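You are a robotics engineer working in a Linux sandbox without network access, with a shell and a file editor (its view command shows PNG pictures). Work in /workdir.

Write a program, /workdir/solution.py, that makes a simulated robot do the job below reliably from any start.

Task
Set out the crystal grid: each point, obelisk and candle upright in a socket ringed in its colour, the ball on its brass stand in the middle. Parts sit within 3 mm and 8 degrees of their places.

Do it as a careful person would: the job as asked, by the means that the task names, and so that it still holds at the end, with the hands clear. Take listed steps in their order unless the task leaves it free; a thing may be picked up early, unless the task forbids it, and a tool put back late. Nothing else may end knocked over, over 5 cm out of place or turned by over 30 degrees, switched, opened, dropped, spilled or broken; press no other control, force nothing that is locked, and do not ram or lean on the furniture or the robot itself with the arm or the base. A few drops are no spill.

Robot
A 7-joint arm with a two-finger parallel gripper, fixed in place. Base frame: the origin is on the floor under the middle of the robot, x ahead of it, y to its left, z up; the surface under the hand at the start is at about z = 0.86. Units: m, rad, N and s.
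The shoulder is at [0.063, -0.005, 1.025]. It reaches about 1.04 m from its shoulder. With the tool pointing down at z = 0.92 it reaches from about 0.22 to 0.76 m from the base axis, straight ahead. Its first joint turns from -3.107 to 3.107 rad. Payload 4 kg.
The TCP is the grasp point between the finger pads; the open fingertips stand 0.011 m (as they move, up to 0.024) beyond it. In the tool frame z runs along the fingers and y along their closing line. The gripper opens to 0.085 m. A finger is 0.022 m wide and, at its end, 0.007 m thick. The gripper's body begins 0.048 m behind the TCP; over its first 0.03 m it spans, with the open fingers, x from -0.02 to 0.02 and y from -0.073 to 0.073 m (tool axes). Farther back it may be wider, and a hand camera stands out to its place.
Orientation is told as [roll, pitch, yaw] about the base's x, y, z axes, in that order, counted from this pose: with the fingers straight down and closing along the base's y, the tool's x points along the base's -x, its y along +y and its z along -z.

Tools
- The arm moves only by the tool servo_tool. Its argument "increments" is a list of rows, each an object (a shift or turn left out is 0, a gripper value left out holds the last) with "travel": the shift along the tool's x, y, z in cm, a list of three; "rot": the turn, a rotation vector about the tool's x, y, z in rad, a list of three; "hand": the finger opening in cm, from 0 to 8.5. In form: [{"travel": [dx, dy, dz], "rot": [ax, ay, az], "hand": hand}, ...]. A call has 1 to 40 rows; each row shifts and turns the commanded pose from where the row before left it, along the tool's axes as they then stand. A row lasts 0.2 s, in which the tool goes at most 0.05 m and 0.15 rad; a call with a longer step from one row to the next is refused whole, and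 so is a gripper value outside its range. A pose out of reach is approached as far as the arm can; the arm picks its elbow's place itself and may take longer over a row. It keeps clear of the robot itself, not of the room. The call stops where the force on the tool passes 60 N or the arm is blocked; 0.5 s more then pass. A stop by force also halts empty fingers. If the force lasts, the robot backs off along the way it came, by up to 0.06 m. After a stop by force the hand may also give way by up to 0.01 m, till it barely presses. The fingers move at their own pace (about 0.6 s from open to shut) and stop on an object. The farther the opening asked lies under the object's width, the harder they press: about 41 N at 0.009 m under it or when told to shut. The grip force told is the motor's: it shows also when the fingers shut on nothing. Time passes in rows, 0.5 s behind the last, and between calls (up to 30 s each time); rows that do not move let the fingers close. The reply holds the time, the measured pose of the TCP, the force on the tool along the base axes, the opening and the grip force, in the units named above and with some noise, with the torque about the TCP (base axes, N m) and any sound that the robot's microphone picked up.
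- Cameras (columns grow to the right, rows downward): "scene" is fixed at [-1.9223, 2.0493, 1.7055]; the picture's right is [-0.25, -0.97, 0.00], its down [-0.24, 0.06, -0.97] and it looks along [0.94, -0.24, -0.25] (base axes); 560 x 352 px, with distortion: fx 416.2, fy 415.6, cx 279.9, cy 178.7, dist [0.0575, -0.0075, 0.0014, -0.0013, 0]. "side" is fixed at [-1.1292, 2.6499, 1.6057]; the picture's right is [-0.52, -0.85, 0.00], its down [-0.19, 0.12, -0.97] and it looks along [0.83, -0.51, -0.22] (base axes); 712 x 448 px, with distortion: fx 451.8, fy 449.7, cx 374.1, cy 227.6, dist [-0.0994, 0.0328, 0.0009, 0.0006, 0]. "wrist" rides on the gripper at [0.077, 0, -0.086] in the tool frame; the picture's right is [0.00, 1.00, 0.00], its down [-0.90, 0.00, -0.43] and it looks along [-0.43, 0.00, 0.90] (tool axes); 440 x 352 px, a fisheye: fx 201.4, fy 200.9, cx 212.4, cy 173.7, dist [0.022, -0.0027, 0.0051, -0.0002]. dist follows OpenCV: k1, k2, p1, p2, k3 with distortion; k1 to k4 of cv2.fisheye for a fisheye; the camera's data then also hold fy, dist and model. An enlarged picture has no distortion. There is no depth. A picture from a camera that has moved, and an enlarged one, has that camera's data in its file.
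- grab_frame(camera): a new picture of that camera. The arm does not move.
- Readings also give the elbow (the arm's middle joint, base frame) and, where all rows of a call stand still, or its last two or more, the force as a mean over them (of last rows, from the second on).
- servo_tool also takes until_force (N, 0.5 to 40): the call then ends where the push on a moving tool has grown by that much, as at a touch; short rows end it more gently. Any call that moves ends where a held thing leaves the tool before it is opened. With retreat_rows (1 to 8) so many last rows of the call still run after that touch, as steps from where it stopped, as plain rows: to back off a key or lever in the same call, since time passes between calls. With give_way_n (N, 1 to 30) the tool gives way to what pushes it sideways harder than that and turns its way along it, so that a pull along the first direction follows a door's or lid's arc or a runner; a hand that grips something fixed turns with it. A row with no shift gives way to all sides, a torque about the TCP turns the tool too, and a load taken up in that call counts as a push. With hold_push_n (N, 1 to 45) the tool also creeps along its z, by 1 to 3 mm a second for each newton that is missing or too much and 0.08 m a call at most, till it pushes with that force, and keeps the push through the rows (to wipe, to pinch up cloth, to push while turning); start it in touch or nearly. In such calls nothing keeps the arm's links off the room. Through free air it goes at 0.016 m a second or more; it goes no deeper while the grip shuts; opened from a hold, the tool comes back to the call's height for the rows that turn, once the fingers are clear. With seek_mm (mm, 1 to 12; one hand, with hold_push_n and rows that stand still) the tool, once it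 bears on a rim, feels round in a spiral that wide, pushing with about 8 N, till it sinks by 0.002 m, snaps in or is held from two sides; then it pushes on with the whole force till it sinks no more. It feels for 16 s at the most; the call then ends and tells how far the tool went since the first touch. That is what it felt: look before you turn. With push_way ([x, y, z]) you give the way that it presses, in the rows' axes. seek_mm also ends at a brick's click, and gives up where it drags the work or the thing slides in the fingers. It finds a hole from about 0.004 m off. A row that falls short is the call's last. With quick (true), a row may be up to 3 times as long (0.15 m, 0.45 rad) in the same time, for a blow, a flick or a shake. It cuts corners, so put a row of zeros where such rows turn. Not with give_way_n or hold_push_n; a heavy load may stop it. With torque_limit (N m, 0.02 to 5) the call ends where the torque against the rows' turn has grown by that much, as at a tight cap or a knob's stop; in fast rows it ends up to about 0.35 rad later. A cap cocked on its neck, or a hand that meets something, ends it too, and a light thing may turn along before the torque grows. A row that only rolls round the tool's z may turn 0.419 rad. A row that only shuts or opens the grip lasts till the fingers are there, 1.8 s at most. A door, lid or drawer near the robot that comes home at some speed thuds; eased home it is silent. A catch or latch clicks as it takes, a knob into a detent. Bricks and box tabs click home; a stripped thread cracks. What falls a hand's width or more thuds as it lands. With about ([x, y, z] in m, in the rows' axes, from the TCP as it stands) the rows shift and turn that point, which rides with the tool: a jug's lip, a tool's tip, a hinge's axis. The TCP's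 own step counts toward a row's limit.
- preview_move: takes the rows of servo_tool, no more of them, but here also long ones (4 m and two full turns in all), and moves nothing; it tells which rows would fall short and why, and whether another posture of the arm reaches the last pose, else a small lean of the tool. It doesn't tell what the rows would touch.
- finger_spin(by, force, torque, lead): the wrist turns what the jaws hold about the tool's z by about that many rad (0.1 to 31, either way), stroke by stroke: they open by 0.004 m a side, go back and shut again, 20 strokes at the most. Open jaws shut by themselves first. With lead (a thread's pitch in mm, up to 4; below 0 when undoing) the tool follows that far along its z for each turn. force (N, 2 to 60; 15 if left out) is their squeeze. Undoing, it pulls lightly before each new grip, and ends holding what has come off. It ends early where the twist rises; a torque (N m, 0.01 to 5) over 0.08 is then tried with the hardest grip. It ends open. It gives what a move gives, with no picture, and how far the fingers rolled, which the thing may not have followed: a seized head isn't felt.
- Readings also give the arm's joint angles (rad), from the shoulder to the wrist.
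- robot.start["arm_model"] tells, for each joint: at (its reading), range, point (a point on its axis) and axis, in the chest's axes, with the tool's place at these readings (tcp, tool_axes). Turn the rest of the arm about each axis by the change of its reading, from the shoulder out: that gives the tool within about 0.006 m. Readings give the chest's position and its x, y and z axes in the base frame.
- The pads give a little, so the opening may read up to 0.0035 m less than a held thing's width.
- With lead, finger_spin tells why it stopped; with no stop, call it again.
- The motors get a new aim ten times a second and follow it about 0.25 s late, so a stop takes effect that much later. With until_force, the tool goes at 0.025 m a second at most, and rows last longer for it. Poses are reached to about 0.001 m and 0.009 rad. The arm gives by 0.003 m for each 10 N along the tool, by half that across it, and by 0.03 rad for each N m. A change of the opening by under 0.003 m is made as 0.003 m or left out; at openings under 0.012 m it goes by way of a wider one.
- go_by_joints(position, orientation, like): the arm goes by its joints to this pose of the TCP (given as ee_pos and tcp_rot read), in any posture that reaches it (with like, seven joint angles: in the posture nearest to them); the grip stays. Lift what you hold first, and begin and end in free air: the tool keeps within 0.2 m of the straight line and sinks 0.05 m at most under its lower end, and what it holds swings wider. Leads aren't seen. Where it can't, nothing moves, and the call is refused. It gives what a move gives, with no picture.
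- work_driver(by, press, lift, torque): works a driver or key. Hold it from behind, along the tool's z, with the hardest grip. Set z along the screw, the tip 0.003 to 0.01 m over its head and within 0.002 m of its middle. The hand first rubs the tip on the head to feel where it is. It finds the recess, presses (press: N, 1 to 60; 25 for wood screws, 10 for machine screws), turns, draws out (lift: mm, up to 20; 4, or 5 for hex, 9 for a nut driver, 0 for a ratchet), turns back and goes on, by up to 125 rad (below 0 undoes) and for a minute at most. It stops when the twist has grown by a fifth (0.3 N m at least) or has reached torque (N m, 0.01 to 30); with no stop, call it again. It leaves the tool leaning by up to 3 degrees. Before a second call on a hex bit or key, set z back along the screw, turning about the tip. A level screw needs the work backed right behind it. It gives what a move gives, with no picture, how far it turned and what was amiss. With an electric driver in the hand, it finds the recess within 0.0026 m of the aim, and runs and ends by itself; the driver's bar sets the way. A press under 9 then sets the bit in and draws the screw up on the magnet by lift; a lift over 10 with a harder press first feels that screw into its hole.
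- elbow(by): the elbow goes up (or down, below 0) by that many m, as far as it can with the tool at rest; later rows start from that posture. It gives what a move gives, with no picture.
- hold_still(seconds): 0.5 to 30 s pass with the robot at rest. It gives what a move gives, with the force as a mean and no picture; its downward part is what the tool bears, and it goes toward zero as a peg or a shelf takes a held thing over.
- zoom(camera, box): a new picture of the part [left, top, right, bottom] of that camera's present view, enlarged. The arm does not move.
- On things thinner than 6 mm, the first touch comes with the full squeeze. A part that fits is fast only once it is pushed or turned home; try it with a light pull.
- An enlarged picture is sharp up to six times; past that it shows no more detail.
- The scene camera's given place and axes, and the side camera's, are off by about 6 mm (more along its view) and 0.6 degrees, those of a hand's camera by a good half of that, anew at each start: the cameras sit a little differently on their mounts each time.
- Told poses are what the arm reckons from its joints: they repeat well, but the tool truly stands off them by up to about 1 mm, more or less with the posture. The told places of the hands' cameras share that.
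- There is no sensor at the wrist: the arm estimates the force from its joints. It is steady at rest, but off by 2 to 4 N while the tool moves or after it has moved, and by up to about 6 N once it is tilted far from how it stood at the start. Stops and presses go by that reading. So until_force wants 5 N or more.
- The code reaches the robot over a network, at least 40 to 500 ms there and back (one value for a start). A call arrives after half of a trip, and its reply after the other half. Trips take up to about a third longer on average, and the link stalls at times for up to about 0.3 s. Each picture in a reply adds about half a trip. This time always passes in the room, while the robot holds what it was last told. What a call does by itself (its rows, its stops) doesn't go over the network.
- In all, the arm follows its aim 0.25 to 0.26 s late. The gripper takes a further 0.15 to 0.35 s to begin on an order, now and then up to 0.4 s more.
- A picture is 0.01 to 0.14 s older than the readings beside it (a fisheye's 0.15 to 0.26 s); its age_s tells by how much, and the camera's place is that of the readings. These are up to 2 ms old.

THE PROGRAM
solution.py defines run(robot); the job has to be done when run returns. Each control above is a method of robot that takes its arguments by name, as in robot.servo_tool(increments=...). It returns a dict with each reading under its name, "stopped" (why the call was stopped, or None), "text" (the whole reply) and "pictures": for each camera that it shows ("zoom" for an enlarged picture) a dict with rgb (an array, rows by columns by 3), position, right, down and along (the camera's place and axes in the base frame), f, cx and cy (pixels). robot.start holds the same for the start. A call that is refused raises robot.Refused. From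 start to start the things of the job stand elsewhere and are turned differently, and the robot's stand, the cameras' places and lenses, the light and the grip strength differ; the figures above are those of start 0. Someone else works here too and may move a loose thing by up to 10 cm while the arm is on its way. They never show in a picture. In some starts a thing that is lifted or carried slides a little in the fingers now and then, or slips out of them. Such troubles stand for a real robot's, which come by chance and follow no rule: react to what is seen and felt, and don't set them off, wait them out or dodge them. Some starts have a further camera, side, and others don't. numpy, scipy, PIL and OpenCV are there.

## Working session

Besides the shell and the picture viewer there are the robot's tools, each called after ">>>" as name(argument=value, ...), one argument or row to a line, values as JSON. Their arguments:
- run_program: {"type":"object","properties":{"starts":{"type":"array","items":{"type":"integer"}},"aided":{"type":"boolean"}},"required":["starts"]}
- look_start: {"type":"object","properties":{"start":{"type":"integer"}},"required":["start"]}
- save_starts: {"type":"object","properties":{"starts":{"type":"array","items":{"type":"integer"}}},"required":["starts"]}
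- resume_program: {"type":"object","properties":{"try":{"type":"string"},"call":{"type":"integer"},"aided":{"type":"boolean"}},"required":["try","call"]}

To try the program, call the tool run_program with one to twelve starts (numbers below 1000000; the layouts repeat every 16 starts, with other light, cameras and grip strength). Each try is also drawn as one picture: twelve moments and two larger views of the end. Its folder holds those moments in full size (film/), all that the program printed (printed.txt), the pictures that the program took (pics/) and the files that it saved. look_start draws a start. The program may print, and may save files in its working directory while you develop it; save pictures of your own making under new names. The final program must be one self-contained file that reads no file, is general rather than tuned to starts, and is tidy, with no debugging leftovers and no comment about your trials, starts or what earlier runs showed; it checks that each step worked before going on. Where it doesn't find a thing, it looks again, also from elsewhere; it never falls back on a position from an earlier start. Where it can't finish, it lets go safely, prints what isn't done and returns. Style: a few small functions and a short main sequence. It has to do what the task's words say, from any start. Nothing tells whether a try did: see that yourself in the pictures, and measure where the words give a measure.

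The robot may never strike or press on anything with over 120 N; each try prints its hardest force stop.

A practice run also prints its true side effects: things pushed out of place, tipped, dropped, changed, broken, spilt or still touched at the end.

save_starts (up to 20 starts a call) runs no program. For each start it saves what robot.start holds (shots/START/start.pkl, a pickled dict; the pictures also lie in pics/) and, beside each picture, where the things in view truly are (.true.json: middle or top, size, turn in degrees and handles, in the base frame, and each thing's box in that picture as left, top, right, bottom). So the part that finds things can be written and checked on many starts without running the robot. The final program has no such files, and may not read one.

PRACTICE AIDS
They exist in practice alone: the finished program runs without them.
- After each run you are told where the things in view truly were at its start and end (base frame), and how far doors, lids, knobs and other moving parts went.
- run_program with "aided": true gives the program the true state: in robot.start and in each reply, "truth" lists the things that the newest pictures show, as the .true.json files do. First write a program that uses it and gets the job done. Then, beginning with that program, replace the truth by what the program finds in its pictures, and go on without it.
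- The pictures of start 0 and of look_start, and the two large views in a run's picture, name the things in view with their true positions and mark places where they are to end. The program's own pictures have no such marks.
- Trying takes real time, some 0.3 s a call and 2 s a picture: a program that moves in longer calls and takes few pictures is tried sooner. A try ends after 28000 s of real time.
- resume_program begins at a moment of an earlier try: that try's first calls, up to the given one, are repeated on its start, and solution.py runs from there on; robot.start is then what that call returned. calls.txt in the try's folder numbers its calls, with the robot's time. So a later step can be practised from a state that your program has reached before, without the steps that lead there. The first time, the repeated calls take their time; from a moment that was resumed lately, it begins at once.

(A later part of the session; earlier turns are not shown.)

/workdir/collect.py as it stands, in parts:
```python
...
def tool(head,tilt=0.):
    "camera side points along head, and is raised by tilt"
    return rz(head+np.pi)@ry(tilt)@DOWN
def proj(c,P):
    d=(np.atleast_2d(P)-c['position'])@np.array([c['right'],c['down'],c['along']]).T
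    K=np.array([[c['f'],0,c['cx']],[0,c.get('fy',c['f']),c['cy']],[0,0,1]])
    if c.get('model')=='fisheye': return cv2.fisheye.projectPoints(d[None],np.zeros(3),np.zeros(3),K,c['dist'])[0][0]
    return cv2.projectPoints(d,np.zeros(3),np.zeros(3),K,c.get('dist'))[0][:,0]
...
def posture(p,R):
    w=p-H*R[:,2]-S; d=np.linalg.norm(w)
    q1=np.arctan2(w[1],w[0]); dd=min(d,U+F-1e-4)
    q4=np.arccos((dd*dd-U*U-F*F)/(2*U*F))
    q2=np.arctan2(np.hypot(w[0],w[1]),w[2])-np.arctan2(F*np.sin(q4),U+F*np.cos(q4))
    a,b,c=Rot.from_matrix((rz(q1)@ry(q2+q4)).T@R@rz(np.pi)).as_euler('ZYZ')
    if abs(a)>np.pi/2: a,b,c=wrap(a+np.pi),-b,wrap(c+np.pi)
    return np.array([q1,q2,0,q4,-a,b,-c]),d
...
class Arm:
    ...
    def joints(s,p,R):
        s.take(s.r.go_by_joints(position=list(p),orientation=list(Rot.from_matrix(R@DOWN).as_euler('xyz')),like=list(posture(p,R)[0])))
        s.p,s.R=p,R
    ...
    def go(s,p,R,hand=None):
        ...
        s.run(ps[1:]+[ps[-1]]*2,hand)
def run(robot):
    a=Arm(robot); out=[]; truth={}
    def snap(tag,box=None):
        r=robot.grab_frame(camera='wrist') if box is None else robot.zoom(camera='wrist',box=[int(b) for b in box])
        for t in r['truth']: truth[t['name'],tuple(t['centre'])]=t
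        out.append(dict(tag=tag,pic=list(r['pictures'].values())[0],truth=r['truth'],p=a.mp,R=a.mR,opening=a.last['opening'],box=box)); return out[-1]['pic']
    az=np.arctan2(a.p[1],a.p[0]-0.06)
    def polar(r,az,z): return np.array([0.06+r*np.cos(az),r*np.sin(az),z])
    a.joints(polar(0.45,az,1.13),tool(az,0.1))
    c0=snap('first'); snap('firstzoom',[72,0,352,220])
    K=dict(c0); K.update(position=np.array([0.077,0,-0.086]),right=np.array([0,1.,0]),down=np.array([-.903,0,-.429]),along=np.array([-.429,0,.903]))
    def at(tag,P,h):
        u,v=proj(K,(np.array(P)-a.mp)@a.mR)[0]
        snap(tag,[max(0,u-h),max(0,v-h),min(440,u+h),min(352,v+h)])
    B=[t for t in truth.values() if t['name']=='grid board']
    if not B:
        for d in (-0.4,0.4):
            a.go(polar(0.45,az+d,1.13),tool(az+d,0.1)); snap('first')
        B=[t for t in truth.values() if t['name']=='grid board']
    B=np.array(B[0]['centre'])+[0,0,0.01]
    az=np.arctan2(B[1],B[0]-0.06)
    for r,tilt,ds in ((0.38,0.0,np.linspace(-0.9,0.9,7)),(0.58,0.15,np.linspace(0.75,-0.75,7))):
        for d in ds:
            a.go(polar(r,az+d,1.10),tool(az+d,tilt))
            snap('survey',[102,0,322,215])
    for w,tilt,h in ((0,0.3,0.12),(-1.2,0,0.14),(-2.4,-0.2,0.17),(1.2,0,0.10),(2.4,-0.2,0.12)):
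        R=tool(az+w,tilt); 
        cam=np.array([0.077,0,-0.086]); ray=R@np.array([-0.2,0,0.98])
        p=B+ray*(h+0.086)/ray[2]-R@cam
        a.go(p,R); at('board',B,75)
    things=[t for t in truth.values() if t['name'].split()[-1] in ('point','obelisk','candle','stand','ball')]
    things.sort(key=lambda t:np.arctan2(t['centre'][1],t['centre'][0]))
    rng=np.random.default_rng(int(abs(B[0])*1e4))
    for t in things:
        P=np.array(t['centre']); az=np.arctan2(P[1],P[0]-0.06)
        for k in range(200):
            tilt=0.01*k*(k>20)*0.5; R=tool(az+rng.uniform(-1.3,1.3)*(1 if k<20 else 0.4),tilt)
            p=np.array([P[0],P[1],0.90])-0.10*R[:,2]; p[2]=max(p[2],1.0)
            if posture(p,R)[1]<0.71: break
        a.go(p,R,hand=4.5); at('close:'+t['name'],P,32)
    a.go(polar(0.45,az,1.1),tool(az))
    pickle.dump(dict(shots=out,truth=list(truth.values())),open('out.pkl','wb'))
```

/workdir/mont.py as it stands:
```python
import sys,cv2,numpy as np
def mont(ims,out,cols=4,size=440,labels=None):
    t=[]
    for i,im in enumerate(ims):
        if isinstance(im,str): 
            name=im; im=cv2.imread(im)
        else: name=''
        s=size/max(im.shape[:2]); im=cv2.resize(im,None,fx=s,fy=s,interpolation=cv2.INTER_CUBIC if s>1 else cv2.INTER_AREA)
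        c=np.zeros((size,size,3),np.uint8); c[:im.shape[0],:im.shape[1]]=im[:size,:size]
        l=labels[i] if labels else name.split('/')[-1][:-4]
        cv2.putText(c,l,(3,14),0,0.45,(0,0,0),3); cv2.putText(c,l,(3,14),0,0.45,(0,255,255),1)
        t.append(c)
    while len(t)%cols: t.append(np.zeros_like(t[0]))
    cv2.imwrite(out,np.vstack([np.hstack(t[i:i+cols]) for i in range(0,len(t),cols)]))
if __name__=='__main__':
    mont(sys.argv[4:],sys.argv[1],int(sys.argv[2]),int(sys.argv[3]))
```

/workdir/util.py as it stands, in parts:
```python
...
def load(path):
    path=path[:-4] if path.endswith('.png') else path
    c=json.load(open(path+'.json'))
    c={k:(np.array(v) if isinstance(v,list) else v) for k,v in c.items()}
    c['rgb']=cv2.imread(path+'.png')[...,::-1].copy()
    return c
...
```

View /workdir/v/m.png

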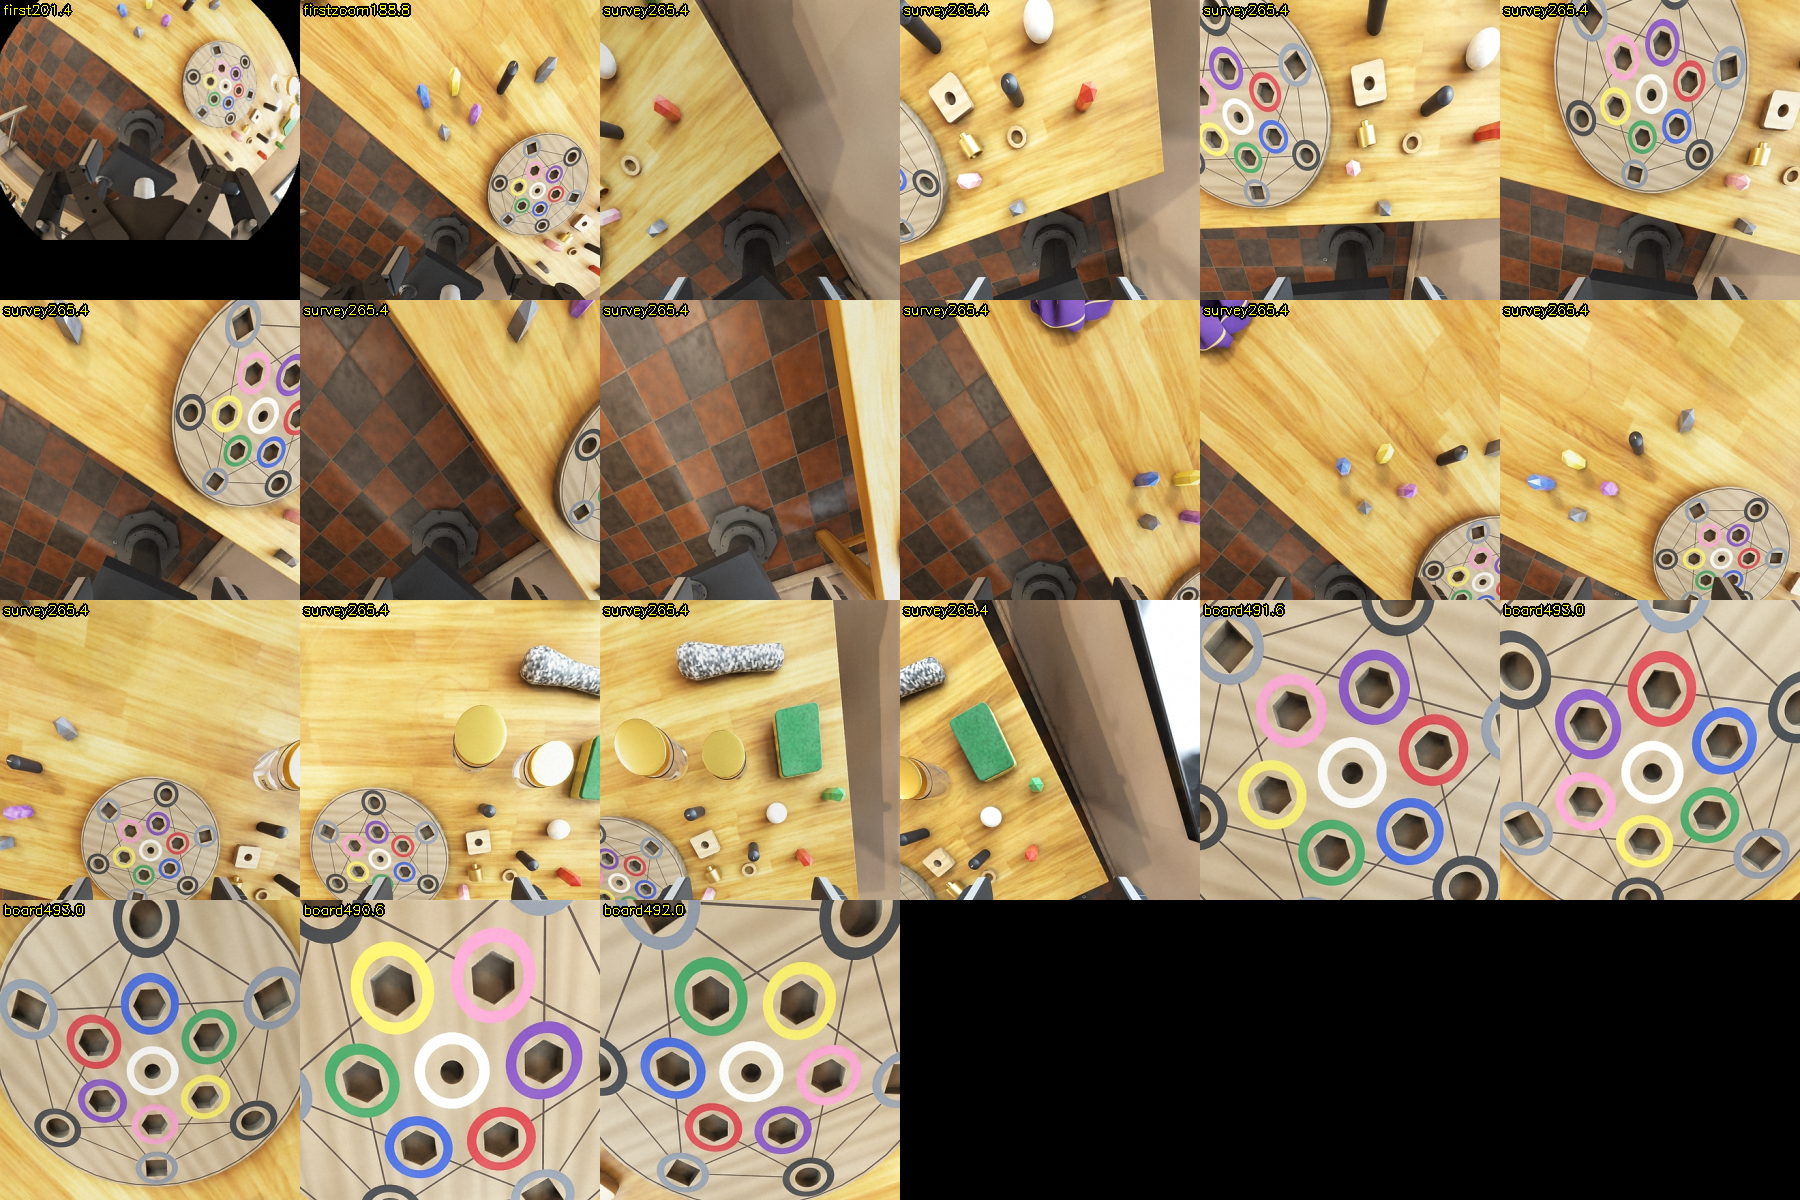

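View /workdir/v/m2.png

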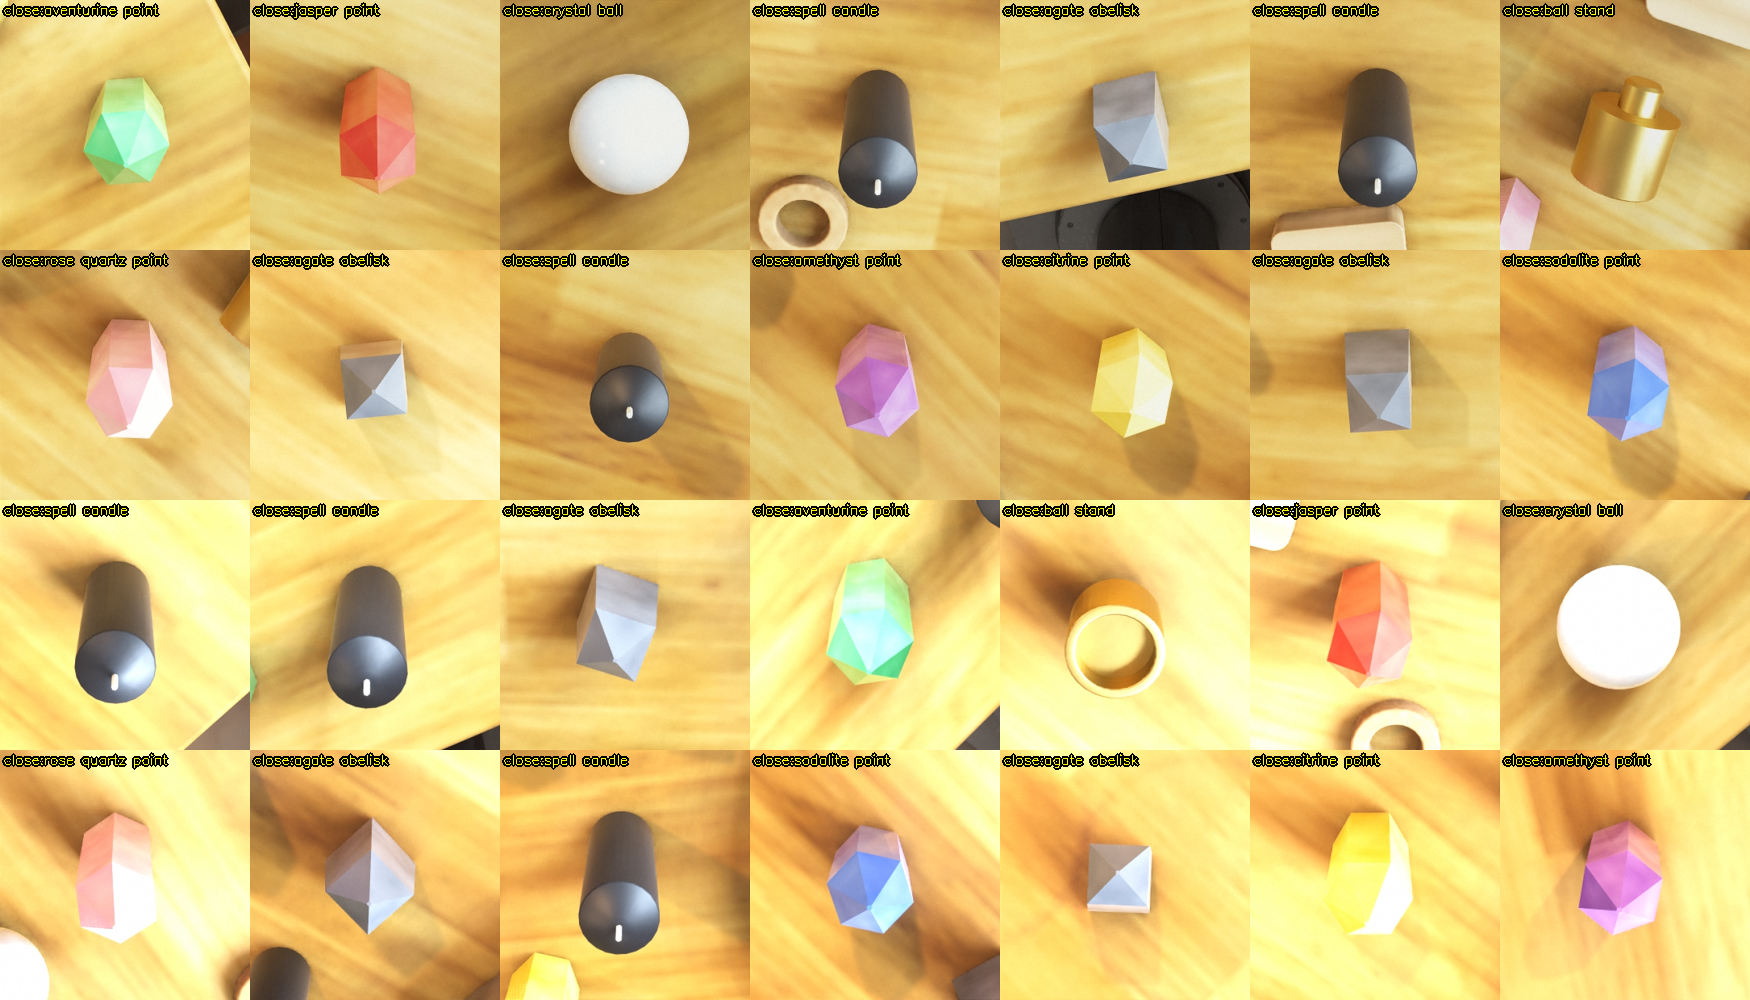

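```bash
cd /workdir && mkdir -p src && cat > src/a_geom.py <<'E'
"""Sets out the crystal grid: points, obelisks and candles in their sockets, the ball on its stand.

All seeing is done with enlarged pictures of the hand camera, by fitting the known shapes to their
edges.  The rings of the board calibrate that camera.  Units: m, rad, N; poses are 4 x 4 matrices.
"""
from dataclasses import dataclass, field

import cv2
import numpy as np
from scipy import ndimage
from scipy.optimize import least_squares, linear_sum_assignment
from scipy.spatial.transform import Rotation

UP = np.array([0.0, 0.0, 1.0])


# ---------------------------------------------------------------- geometry

def rot_z(angle):
    c, s = np.cos(angle), np.sin(angle)
    return np.array([[c, -s, 0], [s, c, 0], [0, 0, 1]])


def rot_y(angle):
    c, s = np.cos(angle), np.sin(angle)
    return np.array([[c, 0, s], [0, 1, 0], [-s, 0, c]])


def wrap(angle):
    return (angle + np.pi) % (2 * np.pi) - np.pi


def make_pose(place, turn=np.eye(3)):
    pose = np.eye(4)
    pose[:3, :3], pose[:3, 3] = turn, place
    return pose


def shifted(pose, by):
    return make_pose(pose[:3, 3] + by, pose[:3, :3])


def step_pose(six):
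    """The pose for a shift and a rotation vector."""
    return make_pose(six[:3], cv2.Rodrigues(np.asarray(six[3:], float))[0])


def apply(pose, points):
    return points @ pose[:3, :3].T + pose[:3, 3]


def turn_between(a, b):
    """The rotation vector from pose a to pose b, in a's axes."""
    return Rotation.from_matrix(a[:3, :3].T @ b[:3, :3]).as_rotvec()


def ring(radius, count, z=0.0, phase=0.0):
    angle = phase + np.arange(count) * 2 * np.pi / count
    return np.stack([radius * np.cos(angle), radius * np.sin(angle), np.full(count, z)], 1)


def unit(vectors):
    return vectors / (np.linalg.norm(vectors, axis=-1, keepdims=True) + 1e-12)

E
cat > src/b_view.py <<'E'

# ---------------------------------------------------------------- pictures

def sample(image, pixels):
    """The image's values at the given (column, row) places, which may have any leading shape."""
    flat = np.asarray(pixels, np.float32).reshape(-1, 2)
    padded = np.zeros((-(-len(flat) // 1024) * 1024 or 1024, 2), np.float32)
    padded[:len(flat)] = flat
    got = cv2.remap(image, padded.reshape(-1, 1024, 2), None, cv2.INTER_LINEAR, borderMode=cv2.BORDER_REPLICATE)
    return got.reshape(len(padded), -1)[:len(flat)].reshape(pixels.shape[:-1] + image.shape[2:])


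def camera_pose(picture):
    axes = np.array([picture["right"], picture["down"], picture["along"]]).T
    return make_pose(picture["position"], Rotation.from_matrix(axes).as_matrix())


class View:
    """An enlarged picture with its pinhole camera; hidden marks the pixels that show the fingers."""

    def __init__(self, picture, correction=np.eye(4)):
        self.rgb = picture["rgb"].astype(np.float32)
        self.told = camera_pose(picture)
        self.pose = self.told @ correction
        self.f, self.centre = picture["f"], np.array([picture["cx"], picture["cy"]]) - 0.5
        self.hidden = np.zeros(self.rgb.shape[:2], np.float32)
        self.tones = self.whitened()
        self.edge_maps = {}

    def whitened(self):
        """The colours, mixed so that wood grain, shade and noise count little and alike."""
        soft = cv2.GaussianBlur(self.rgb, (0, 0), 1.0)
        steps = np.concatenate([(soft[2::3, ::3] - soft[:-2:3, ::3]).reshape(-1, 3),
                                (soft[::3, 2::3] - soft[::3, :-2:3]).reshape(-1, 3)]) / 2
        size = np.linalg.norm(steps, axis=1)
        steps = steps[size <= np.percentile(size, 80)]
        values, axes = np.linalg.eigh(steps.T @ steps / len(steps))
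        return (self.rgb @ (axes / np.sqrt(values + 0.15 * values[-1] + 0.05))).astype(np.float32)

    def edge_map(self, blur):
        """Edge strength from 0 to 1 and doubled edge direction, as a vector for each pixel."""
        if blur not in self.edge_maps:
            soft = cv2.GaussianBlur(self.tones, (0, 0), max(0.8, 0.5 * blur))
            gx, gy = (cv2.Sobel(soft, cv2.CV_32F, dx, 1 - dx, scale=1 / 8) for dx in (1, 0))
            xx, yy, xy = (gx * gx).sum(2), (gy * gy).sum(2), (gx * gy).sum(2)
            edges = np.stack([xx - yy, 2 * xy], 2) / (xx + yy + 16 / max(1, 0.5 * blur))[..., None]
            self.edge_maps[blur] = cv2.GaussianBlur(edges, (0, 0), max(0.5, 0.7 * blur))
        return self.edge_maps[blur]

    @property
    def eye(self):
        return self.pose[:3, 3]

    def project(self, points, pose=None):
        pose = self.pose if pose is None else pose
        local = (points - pose[:3, 3]) @ pose[:3, :3]
        return local[..., :2] / np.maximum(local[..., 2:], 1e-3) * self.f + self.centre

    def scale(self, point):
        """Pixels for each metre at that point."""
        return self.f / max((point - self.eye) @ self.pose[:3, 2], 1e-3)

    def shows(self, pixels, border=2):
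        rows, columns = self.hidden.shape
        inside = ((pixels > border) & (pixels < np.array([columns, rows]) - 1 - border)).all(-1)
        return inside & (sample(self.hidden, pixels) < 0.5)

    def trace(self, points, tangents):
        """Pixels and normals in the picture for points on edges."""
        pixels = self.project(points)
        along = unit(self.project(points + 1e-4 * tangents) - pixels)
        return pixels, np.stack([along[..., 1], -along[..., 0]], -1)

    def edge_support(self, pixels, normals, blur):
        """How well the picture's edges run with these: 1 is perfect, and chance gives 0."""
        edges = sample(self.edge_map(blur), pixels)
        nx, ny = normals[..., 0], normals[..., 1]
        return edges[..., 0] * (nx * nx - ny * ny) + edges[..., 1] * 2 * nx * ny

    def nearest_edges(self, pixels, normals, reach):
        """The places of the best edges within reach pixels across these, and a weight for each."""
        offsets = np.arange(-np.ceil(reach) - 3, np.ceil(reach) + 3.1, 0.5)
        along = np.stack([-normals[:, 1], normals[:, 0]], 1)
        lines = pixels[:, None] + offsets[:, None] * normals[:, None]
        profile = sum(sample(self.tones, lines + side * along[:, None]) for side in (-1.5, 0, 1.5)) / 3
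        strength = 2 * np.linalg.norm(ndimage.gaussian_filter1d(profile, 1.8, axis=1, order=1), axis=2)
        before, here, after = strength[:, :-2], strength[:, 1:-1], strength[:, 2:]
        nearness = np.exp(-0.5 * (offsets[1:-1] / reach) ** 2) * (abs(offsets[1:-1]) <= reach)
        merit = (here >= before) & (here > after)
        merit = merit * np.sqrt(here) * nearness
        at = np.arange(len(pixels)), merit.argmax(1)
        curve = np.minimum(before[at] - 2 * here[at] + after[at], -1e-6)
        offset = offsets[1:-1][at[1]] + 0.25 * np.clip((before[at] - after[at]) / curve, -1, 1)
        weight = (merit[at] > 0) * here[at] ** 2 / (here[at] ** 2 + 25) * self.shows(pixels, reach)
        return pixels + offset[:, None] * normals, weight


def plan_view(view, image, corner, shape, cell, z):
    """The image of a view laid onto a level grid (rows along x), and where the view shows that grid."""
    to_plane = np.array([[0, cell, corner[0]], [cell, 0, corner[1]], [0, 0, z]]) - np.outer(view.eye, UP)
    lens = np.array([[view.f, 0, view.centre[0]], [0, view.f, view.centre[1]], [0, 0, 1]])
    warp = lens @ view.pose[:3, :3].T @ to_plane
    flags = cv2.INTER_LINEAR | cv2.WARP_INVERSE_MAP
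    rows, columns = np.ogrid[:shape[0], :shape[1]]
    ahead = warp[2, 0] * columns + warp[2, 1] * rows + warp[2, 2] > 0
    shown = cv2.warpPerspective(1 - view.hidden, warp, shape[::-1], flags=flags) > 0.99
    return cv2.warpPerspective(image, warp, shape[::-1], flags=flags, borderMode=cv2.BORDER_REPLICATE), shown & ahead

E
cat > src/c_board.py <<'E'

# ---------------------------------------------------------------- the board

BOARD_RADIUS, BOARD_THICKNESS = 0.129, 0.020
RING_RADII = (0.0155, 0.0213)
SOCKETS = np.vstack([ring(0.052, 6), ring(0.104, 6), np.zeros((1, 3))])


def ring_edges(board, count=24):
    """Points and tangents on both edges of all the coloured rings."""
    points = SOCKETS[:, None] + np.vstack([ring(radius, count) for radius in RING_RADII])
    tangents = np.tile(ring(1, count, phase=np.pi / 2), (2 * len(SOCKETS), 1))
    return apply(board, points.reshape(-1, 3)), tangents @ board[:3, :3].T


def spot_board(view, z):
    """The pose at which the pattern of rings best fits one picture."""
    cell, size = 0.002, 600
    corner = view.eye[:2] - cell * size / 2
    colours, shown = plan_view(view, view.rgb, corner, (size, size), cell, z)
    distance = cell * np.hypot(*np.mgrid[-14:15, -14:15])
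    band, around = abs(distance - 0.0184) < 0.0025, abs(distance - 0.0245) < 0.002
    contrast = cv2.filter2D(colours, -1, band / band.sum() - around / around.sum())
    rings = np.minimum(np.linalg.norm(contrast, axis=2), 60) * shown
    best = (-1, None)
    for yaw in np.radians(np.arange(0, 60, 2)):
        steps = np.round(SOCKETS @ rot_z(yaw).T / cell).astype(int)
        total = sum(np.roll(rings, (-dx, -dy), (0, 1)) for dx, dy, _ in steps)
        at = np.unravel_index(total.argmax(), total.shape)
        if total[at] > best[0]:
            best = total[at], make_pose([*(corner + cell * np.array(at)), z], rot_z(yaw))
    return best[1]


def match_rings(view, board, reach):
    """Ring edges as points of the board, with the pixels, normals and weights they are seen at."""
    pixels, normals = view.trace(*ring_edges(board, 48))
    found, weight = view.nearest_edges(pixels, normals, max(1.5, reach * view.scale(board[:3, 3])))
    seen = weight > 0.3
    return ring_edges(np.eye(4), 48)[0][seen], found[seen], normals[seen], weight[seen]


def ring_misfit(view, board, matches, camera=None):
    points, found, normals, weight = matches
    return ((view.project(apply(board, points), camera) - found) * normals).sum(1) * weight


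def moved_board(board, change):
    return board @ make_pose(change[:3], rot_z(change[3]))


def fit_board(view, board, reaches=(0.0028, 0.0028, 0.0015, 0.0007)):
    """The board's pose as this picture shows it, and how well the rings in sight bear it out."""
    for reach in reaches:
        matches = match_rings(view, board, reach)
        if len(matches[0]) < 30:
            return board, 0.0
        loose = np.array([0.01, 0.01, 0.003, 0.05])
        fit = least_squares(lambda x: np.r_[ring_misfit(view, moved_board(board, x * loose), matches), x],
                            np.zeros(4), loss="cauchy", f_scale=max(0.5, 0.3 * reach * view.scale(board[:3, 3])))
        board = moved_board(board, fit.x * loose)
    pixels, normals = view.trace(*ring_edges(board, 48))
    return board, float(view.edge_support(pixels, normals, 1)[view.shows(pixels)].mean())


def calibrate(views, board):
    """The board's pose and the correction of the camera's told pose that make all views agree."""
    matches = [match_rings(view, fit_board(view, board)[0], 0.0007) for view in views]
    loose = np.array([0.03, 0.03, 0.01, 0.2] + [0.003] * 3 + [0.007] * 3)

    def misfit(x):
        pose, correction = moved_board(board, x[:4] * loose[:4]), step_pose(x[4:] * loose[4:])
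        errors = [ring_misfit(view, pose, m, view.told @ correction) / np.sqrt(len(m[0]) + 1)
                  for view, m in zip(views, matches)]
        return np.r_[np.concatenate(errors) / 0.15, x]

    x = least_squares(misfit, np.zeros(10)).x * loose
    return moved_board(board, x[:4]), step_pose(x[4:])

E
cat > dev.py <<'E'
import glob
for f in sorted(glob.glob('/workdir/src/[a-z]_*.py')):
    exec(compile(open(f).read(),f,'exec'))
import pickle,time,sys
from mont import mont
np.set_printoptions(precision=4,suppress=True,linewidth=160)
E
cat > t1.py <<'E'
from dev import *
for s in (2,7):
    D=pickle.load(open(f'runs/005_start{s}/out.pkl','rb')); d=D['shots']
    print([ (t['centre'],t['yaw']) for t in D['truth'] if 'board' in t['name']])
    t=time.time(); v=View(d[1]['pic']); b=spot_board(v,0.88); print(b[:3,3],time.time()-t)
    b,q=fit_board(v,b); print(b[:3,3],np.degrees(np.arctan2(b[1,0],b[0,0])),q)
    vs=[View(x['pic']) for x in d if x['tag']=='board']
    bs=[fit_board(v,spot_board(v,0.88)) for v in vs]
    for bb,q in bs: print('  ',bb[:3,3],np.degrees(np.arctan2(bb[1,0],bb[0,0])),q)
    m=[match_rings(v,bb,0.0007) for v,(bb,q) in zip(vs,bs)]
    for v,(bb,q),mm in zip(vs,bs,m):
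        r=ring_misfit(v,bb,mm)/v.scale(bb[:3,3])*1000
        rad=np.linalg.norm(mm[0][:,None]-SOCKETS,axis=2).min(1)
        print('   inner',np.median(r[rad<0.018]),'outer',np.median(r[rad>0.018]),np.std(r))
    b,c=calibrate(vs,b); print(b[:3,3],np.degrees(np.arctan2(b[1,0],b[0,0])),c[:3,3],np.degrees(turn_between(np.eye(4),c)))
    for x in d:
        if x['tag']=='board':
            bb,q=fit_board(View(x['pic'],c),b); print('  ',(bb[:3,3]-b[:3,3])*1000,q)
    print(np.mean([np.linalg.inv(make_pose(x['p'],x['R']))@camera_pose(x['pic']) for x in d],0))
E
python3 t1.py
```

```text
[([0.522, 0.278, 0.87], -82.0)]
[0.5185 0.279  0.88  ] 0.17351675033569336
[0.5204 0.2772 0.8773] 7.996975675494193 0.7815092501404451
   [0.5207 0.2784 0.8777] 8.078337188579848 0.8906435489913178
   [0.5218 0.2792 0.8777] 8.092424536416429 0.8609834277242298
   [0.5234 0.2784 0.8779] 8.073526335505925 0.8353527714410368
   [0.521  0.2758 0.8778] 8.057532733849003 0.8829407317957623
   [0.5236 0.2759 0.8779] 8.04724214451233 0.8871576748474341
   inner -0.017789829649071713 outer 0.10579062282699601 0.1291987974521785
   inner -0.002293483184779603 outer 0.09065252690410558 0.12262887487746994
   inner 0.005122382631466502 outer 0.04997561038757103 0.1360793525259353
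   inner -0.020718389071385894 outer 0.0971702524595705 0.1342981278125494
   inner -0.035257061995493236 outer 0.09662535895164256 0.1435508656090682
[0.5206 0.2778 0.8758] 9.208391606521515 [-0.0044 -0.0018  0.0013] [-0.2821  1.4717 -0.5893]
   [0.9087 0.3871 0.3754] 0.8629500500621042
   [0.5092 0.5809 0.3849] 0.8394348523649041
   [0.986  1.6135 0.6724] 0.8208545117577496
   [ 0.5129 -1.7573  0.2808] 0.8740825541269228
   [-2.4346  0.7097  0.5096] 0.35997849979352237
[[ 0.0001 -0.9024 -0.4309  0.0768]
 [ 1.      0.0003 -0.0004  0.001 ]
 [ 0.0005 -0.4309  0.9024 -0.0859]
 [ 0.      0.      0.      1.    ]]
[([0.592, 0.109, 0.87], -93.0)]
[0.5884 0.108  0.88  ] 0.1694047451019287
[0.5898 0.1046 0.8737] 56.686620896358235 0.8136815051632513
   [0.5907 0.1064 0.8729] 56.54245098577255 0.9241975765963368
   [0.5882 0.1114 0.8742] 56.55656783747906 0.9089462044659086
   [0.5939 0.1148 0.8755] 56.5847062823795 0.8910706421205742
   [0.5933 0.105  0.8743] 56.51654717111483 0.9383286485513331
   [0.5974 0.1078 0.8756] 56.49896236564147 0.9056905362464425
   inner -0.038642048866545 outer 0.12847740051085568 0.12581071926599355
   inner -0.037037757855578314 outer 0.12950931088340922 0.12639357702187404
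   inner -0.04833040162380519 outer 0.10807061362823991 0.1489149523257499
   inner -0.046345284532277875 outer 0.12752402573149177 0.1251844639444152
   inner -0.026909743670345928 outer 0.11222579944890655 0.15338186559013184
[0.5894 0.1053 0.8818] 55.36146182806201 [ 0.0064 -0.0024 -0.0078] [-1.2075 -1.6793  0.6335]
   [ 0.444   0.2569 -1.7733] 0.8542187481040804
   [-0.203  -0.873   1.2829] 0.3497670558429281
   [0.0339 0.674  1.5485] 0.2359242799375985
   [-0.6452 -0.3969  0.5943] 0.31041222756339465
   [1.0185 0.8339 0.5074] 0.35495388126443306
[[-0.0006 -0.9029 -0.43    0.0768]
 [ 1.     -0.0006 -0.      0.0011]
 [-0.0002 -0.43    0.9029 -0.0859]
 [ 0.      0.      0.      1.    ]]
```

```bash
cd /workdir && python3 - <<'E'
s=open('src/c_board.py').read()
s=s.replace('''def fit_board(view, board, reaches=(0.0028, 0.0028, 0.0015, 0.0007)):
    """The board's pose as this picture shows it, and how well the rings in sight bear it out."""
    for reach in reaches:
''','''def fit_board(view, board, search=0.012):
    """The board's pose as this picture shows it, and how well the rings in sight bear it out."""
    points, tangents = ring_edges(board)
    shifts = grid_shifts(search, 0.001)
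    pixels, normals = view.project(points + shifts[:, None]), view.trace(points, tangents)[1]
    blur = max(1, round(0.001 * view.scale(board[:3, 3])))
    board = shifted(board, shifts[(view.edge_support(pixels, normals, blur) * view.shows(pixels)).sum(1).argmax()])
    for reach in (0.0028, 0.0015, 0.0007):
''')
open('src/c_board.py','w').write(s)
s=open('src/a_geom.py').read()
s=s.replace('''def unit(''','''def grid_shifts(reach, step):
    """Level shifts on a grid, out to reach."""
    count = int(round(reach / step))
    shifts = step * np.mgrid[-count:count + 1, -count:count + 1, 0:1].reshape(3, -1).T
    return shifts[np.linalg.norm(shifts, axis=1) <= reach + step / 2]


def unit(''')
open('src/a_geom.py','w').write(s)
s=open('collect.py').read()
a=s.index('def run(robot)')
s=s[:a].replace('def ring','def ring0')+'''
def run(robot):
    a=Arm(robot); out=[]; truth={}
    def snap(tag,box=None):
        r=robot.grab_frame(camera='wrist') if box is None else robot.zoom(camera='wrist',box=[int(b) for b in box])
        for t in r['truth']: truth[t['name'],tuple(t['centre'])]=t
        out.append(dict(tag=tag,pic=list(r['pictures'].values())[0],truth=r['truth'],p=a.mp,R=a.mR,opening=a.last['opening'],box=box)); return out[-1]['pic']
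    az=np.arctan2(a.p[1],a.p[0]-0.06)
    def polar(r,az,z): return np.array([0.06+r*np.cos(az),r*np.sin(az),z])
    a.joints(polar(0.45,az,1.15),tool(az,0.1)); a.go(a.p,a.R)
    K=dict(robot.start['pictures']['wrist']); K.update(position=np.array([0.077,0,-0.086]),right=np.array([0,1.,0]),down=np.array([-.903,0,-.429]),along=np.array([-.429,0,.903]))
    def at(tag,P,h):
        u,v=proj(K,(np.array(P)-a.mp)@a.mR)[0]
        snap(tag,[max(0,u-h),max(0,v-h),min(440,u+h),min(352,v+h)])
    res=[]
    for box in ([20,10,230,205],[107,0,317,205],[195,10,405,205]):
        v=View(snap('first',box)); res.append(fit_board(v,spot_board(v,0.88)))
        pix=v.project(apply(res[-1][0],SOCKETS)); print(res[-1][0][:3,3],res[-1][1],v.shows(pix).sum())
        res[-1]=(res[-1][0],res[-1][1]*v.shows(pix).sum())
    board=max(res,key=lambda r:r[1])[0]; B=board[:3,3]
    az=np.arctan2(B[1],B[0]-0.06)
    for w,tilt,h in ((0,0.45,0.13),(-1.3,0,0.20),(-2.5,-0.35,0.16),(2.5,0.0,0.10),(1.3,0.2,0.11)):
        R=tool(az+w,tilt); 
        cam=np.array([0.077,0,-0.086]); ray=R@np.array([-0.2,0,0.98])
        p=B+ray*(h+0.086)/ray[2]-R@cam
        while posture(p,R)[1]>0.71: p=p-0.01*np.array([np.cos(az),np.sin(az),0])
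        a.go(p,R); at('board',B,75)
    # the table's long way is taken as the tangent at the board
    yaw=np.arctan2(board[1,0],board[0,0]); 
    cand=yaw+np.arange(6)*np.pi/3+np.pi/2
    out_dir=[t for t in truth.values() if t['name'] in('stand block','grid board','cork ring')][0]['yaw']*np.pi/180+np.pi/2
    o=np.array([np.cos(out_dir),np.sin(out_dir),0]); l=np.array([-o[1],o[0],0])
    for dr,tilt,ds in ((-0.13,0.2,np.linspace(0.36,-0.36,7)),(0.0,0.15,np.linspace(-0.3,0.3,6))):
        for d in ds:
            p=B+o*dr+l*d; p[2]=1.07
            h=np.arctan2(p[1],p[0]-0.06); h=out_dir+0.4*wrap(h-out_dir); t=tilt
            while posture(p,tool(h,t))[1]>0.71: p=p-0.01*o; t+=0.02
            a.go(p,tool(h,t))
            snap('survey',[107,5,317,205])
    things=[t for t in truth.values() if t['name'].split()[-1] in ('point','obelisk','candle','stand','ball')]
    things.sort(key=lambda t:np.arctan2(t['centre'][1],t['centre'][0]))
    rng=np.random.default_rng(int(abs(B[0])*1e4))
    for t in things:
        P=np.array(t['centre']); az=np.arctan2(P[1],P[0]-0.06)
        for k in range(200):
            tilt=0.01*k*(k>20)*0.5; R=tool(az+rng.uniform(-1.3,1.3)*(1 if k<20 else 0.4),tilt)
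            p=np.array([P[0],P[1],0.90])-0.10*R[:,2]; p[2]=max(p[2],1.0)
            if posture(p,R)[1]<0.71: break
        a.go(p,R,hand=4.5); at('close:'+t['name'],P,32)
        if 'stand' in t['name'] or 'citrine' in t['name'] or rng.random()<0.25:
            p2=p-0.05*np.array([np.cos(az),np.sin(az),0]); p2[2]=0.99
            R=tool(az+rng.choice([-2.4,2.4]),0)
            if posture(p2,R)[1]<0.71:
                a.go(p2,R,hand=8.5); at('side:'+t['name'],P,30)
    a.go(polar(0.45,az,1.1),tool(az))
    pickle.dump(dict(shots=out,truth=list(truth.values())),open('out.pkl','wb'))
'''
open('collect.py','w').write(s)
E
python3 t1.py | grep -v inner; cat src/[abc]_*.py collect.py > solution.py
```

```text
[([0.522, 0.278, 0.87], -82.0)]
[0.5185 0.279  0.88  ] 0.16872882843017578
[0.5204 0.2772 0.8773] 7.996885960226675 0.7815144958747938
   [0.5207 0.2784 0.8777] 8.078334032048222 0.8906462928496851
   [0.5218 0.2792 0.8777] 8.092325475232727 0.8609864254911179
   [0.5234 0.2784 0.8779] 8.073510227666606 0.8353504869545562
   [0.521  0.2758 0.8778] 8.05750455072092 0.8829327685828524
   [0.5236 0.2759 0.8779] 8.047276784535946 0.8871531657620172
[0.522  0.2775 0.88  ] 8.076181844659104 [ 0.0014 -0.0016 -0.0028] [-0.3576 -0.0365 -0.0211]
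   [-0.053   0.1052 -0.0675] 0.8904914748957685
   [-0.0073 -0.0552 -0.0354] 0.8602997768522946
   [-0.1058 -0.1868  0.1297] 0.8363653213419189
   [ 0.0157 -0.0213 -0.0449] 0.8832397964395117
   [ 0.1191  0.0264 -0.0216] 0.8883580197360536
[[ 0.0001 -0.9024 -0.4309  0.0768]
 [ 1.      0.0003 -0.0004  0.001 ]
 [ 0.0005 -0.4309  0.9024 -0.0859]
 [ 0.      0.      0.      1.    ]]
[([0.592, 0.109, 0.87], -93.0)]
[0.5884 0.108  0.88  ] 0.1520857810974121
[0.5898 0.1046 0.8737] 56.686766191699824 0.8136819915901284
   [0.5907 0.1064 0.8729] 56.54236737735603 0.9241927253974792
   [0.5882 0.1114 0.8742] 56.556603186059625 0.9089486536540466
   [0.5939 0.1148 0.8755] 56.584709217854495 0.8910717066231006
   [0.5933 0.105  0.8743] 56.516576618975364 0.9383205468454053
   [0.5974 0.1078 0.8756] 56.49890857454113 0.9056728925771894
[0.592  0.1089 0.8807] 56.358585815617175 [-0.0019  0.0016 -0.0071] [ 0.6212 -0.0453  0.1686]
   [ 0.0385 -0.1675 -0.157 ] 0.9260564760584666
   [ 0.0132  0.1048 -0.1326] 0.9110531768596357
   [ 0.0641  0.1658 -0.2894] 0.8952284144537165
   [-0.011   0.1272  0.0888] 0.9396658770107679
   [-0.0465 -0.1096  0.071 ] 0.9115749708972384
[[-0.0006 -0.9029 -0.43    0.0768]
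 [ 1.     -0.0006 -0.      0.0011]
 [-0.0002 -0.43    0.9029 -0.0859]
 [ 0.      0.      0.      1.    ]]
```

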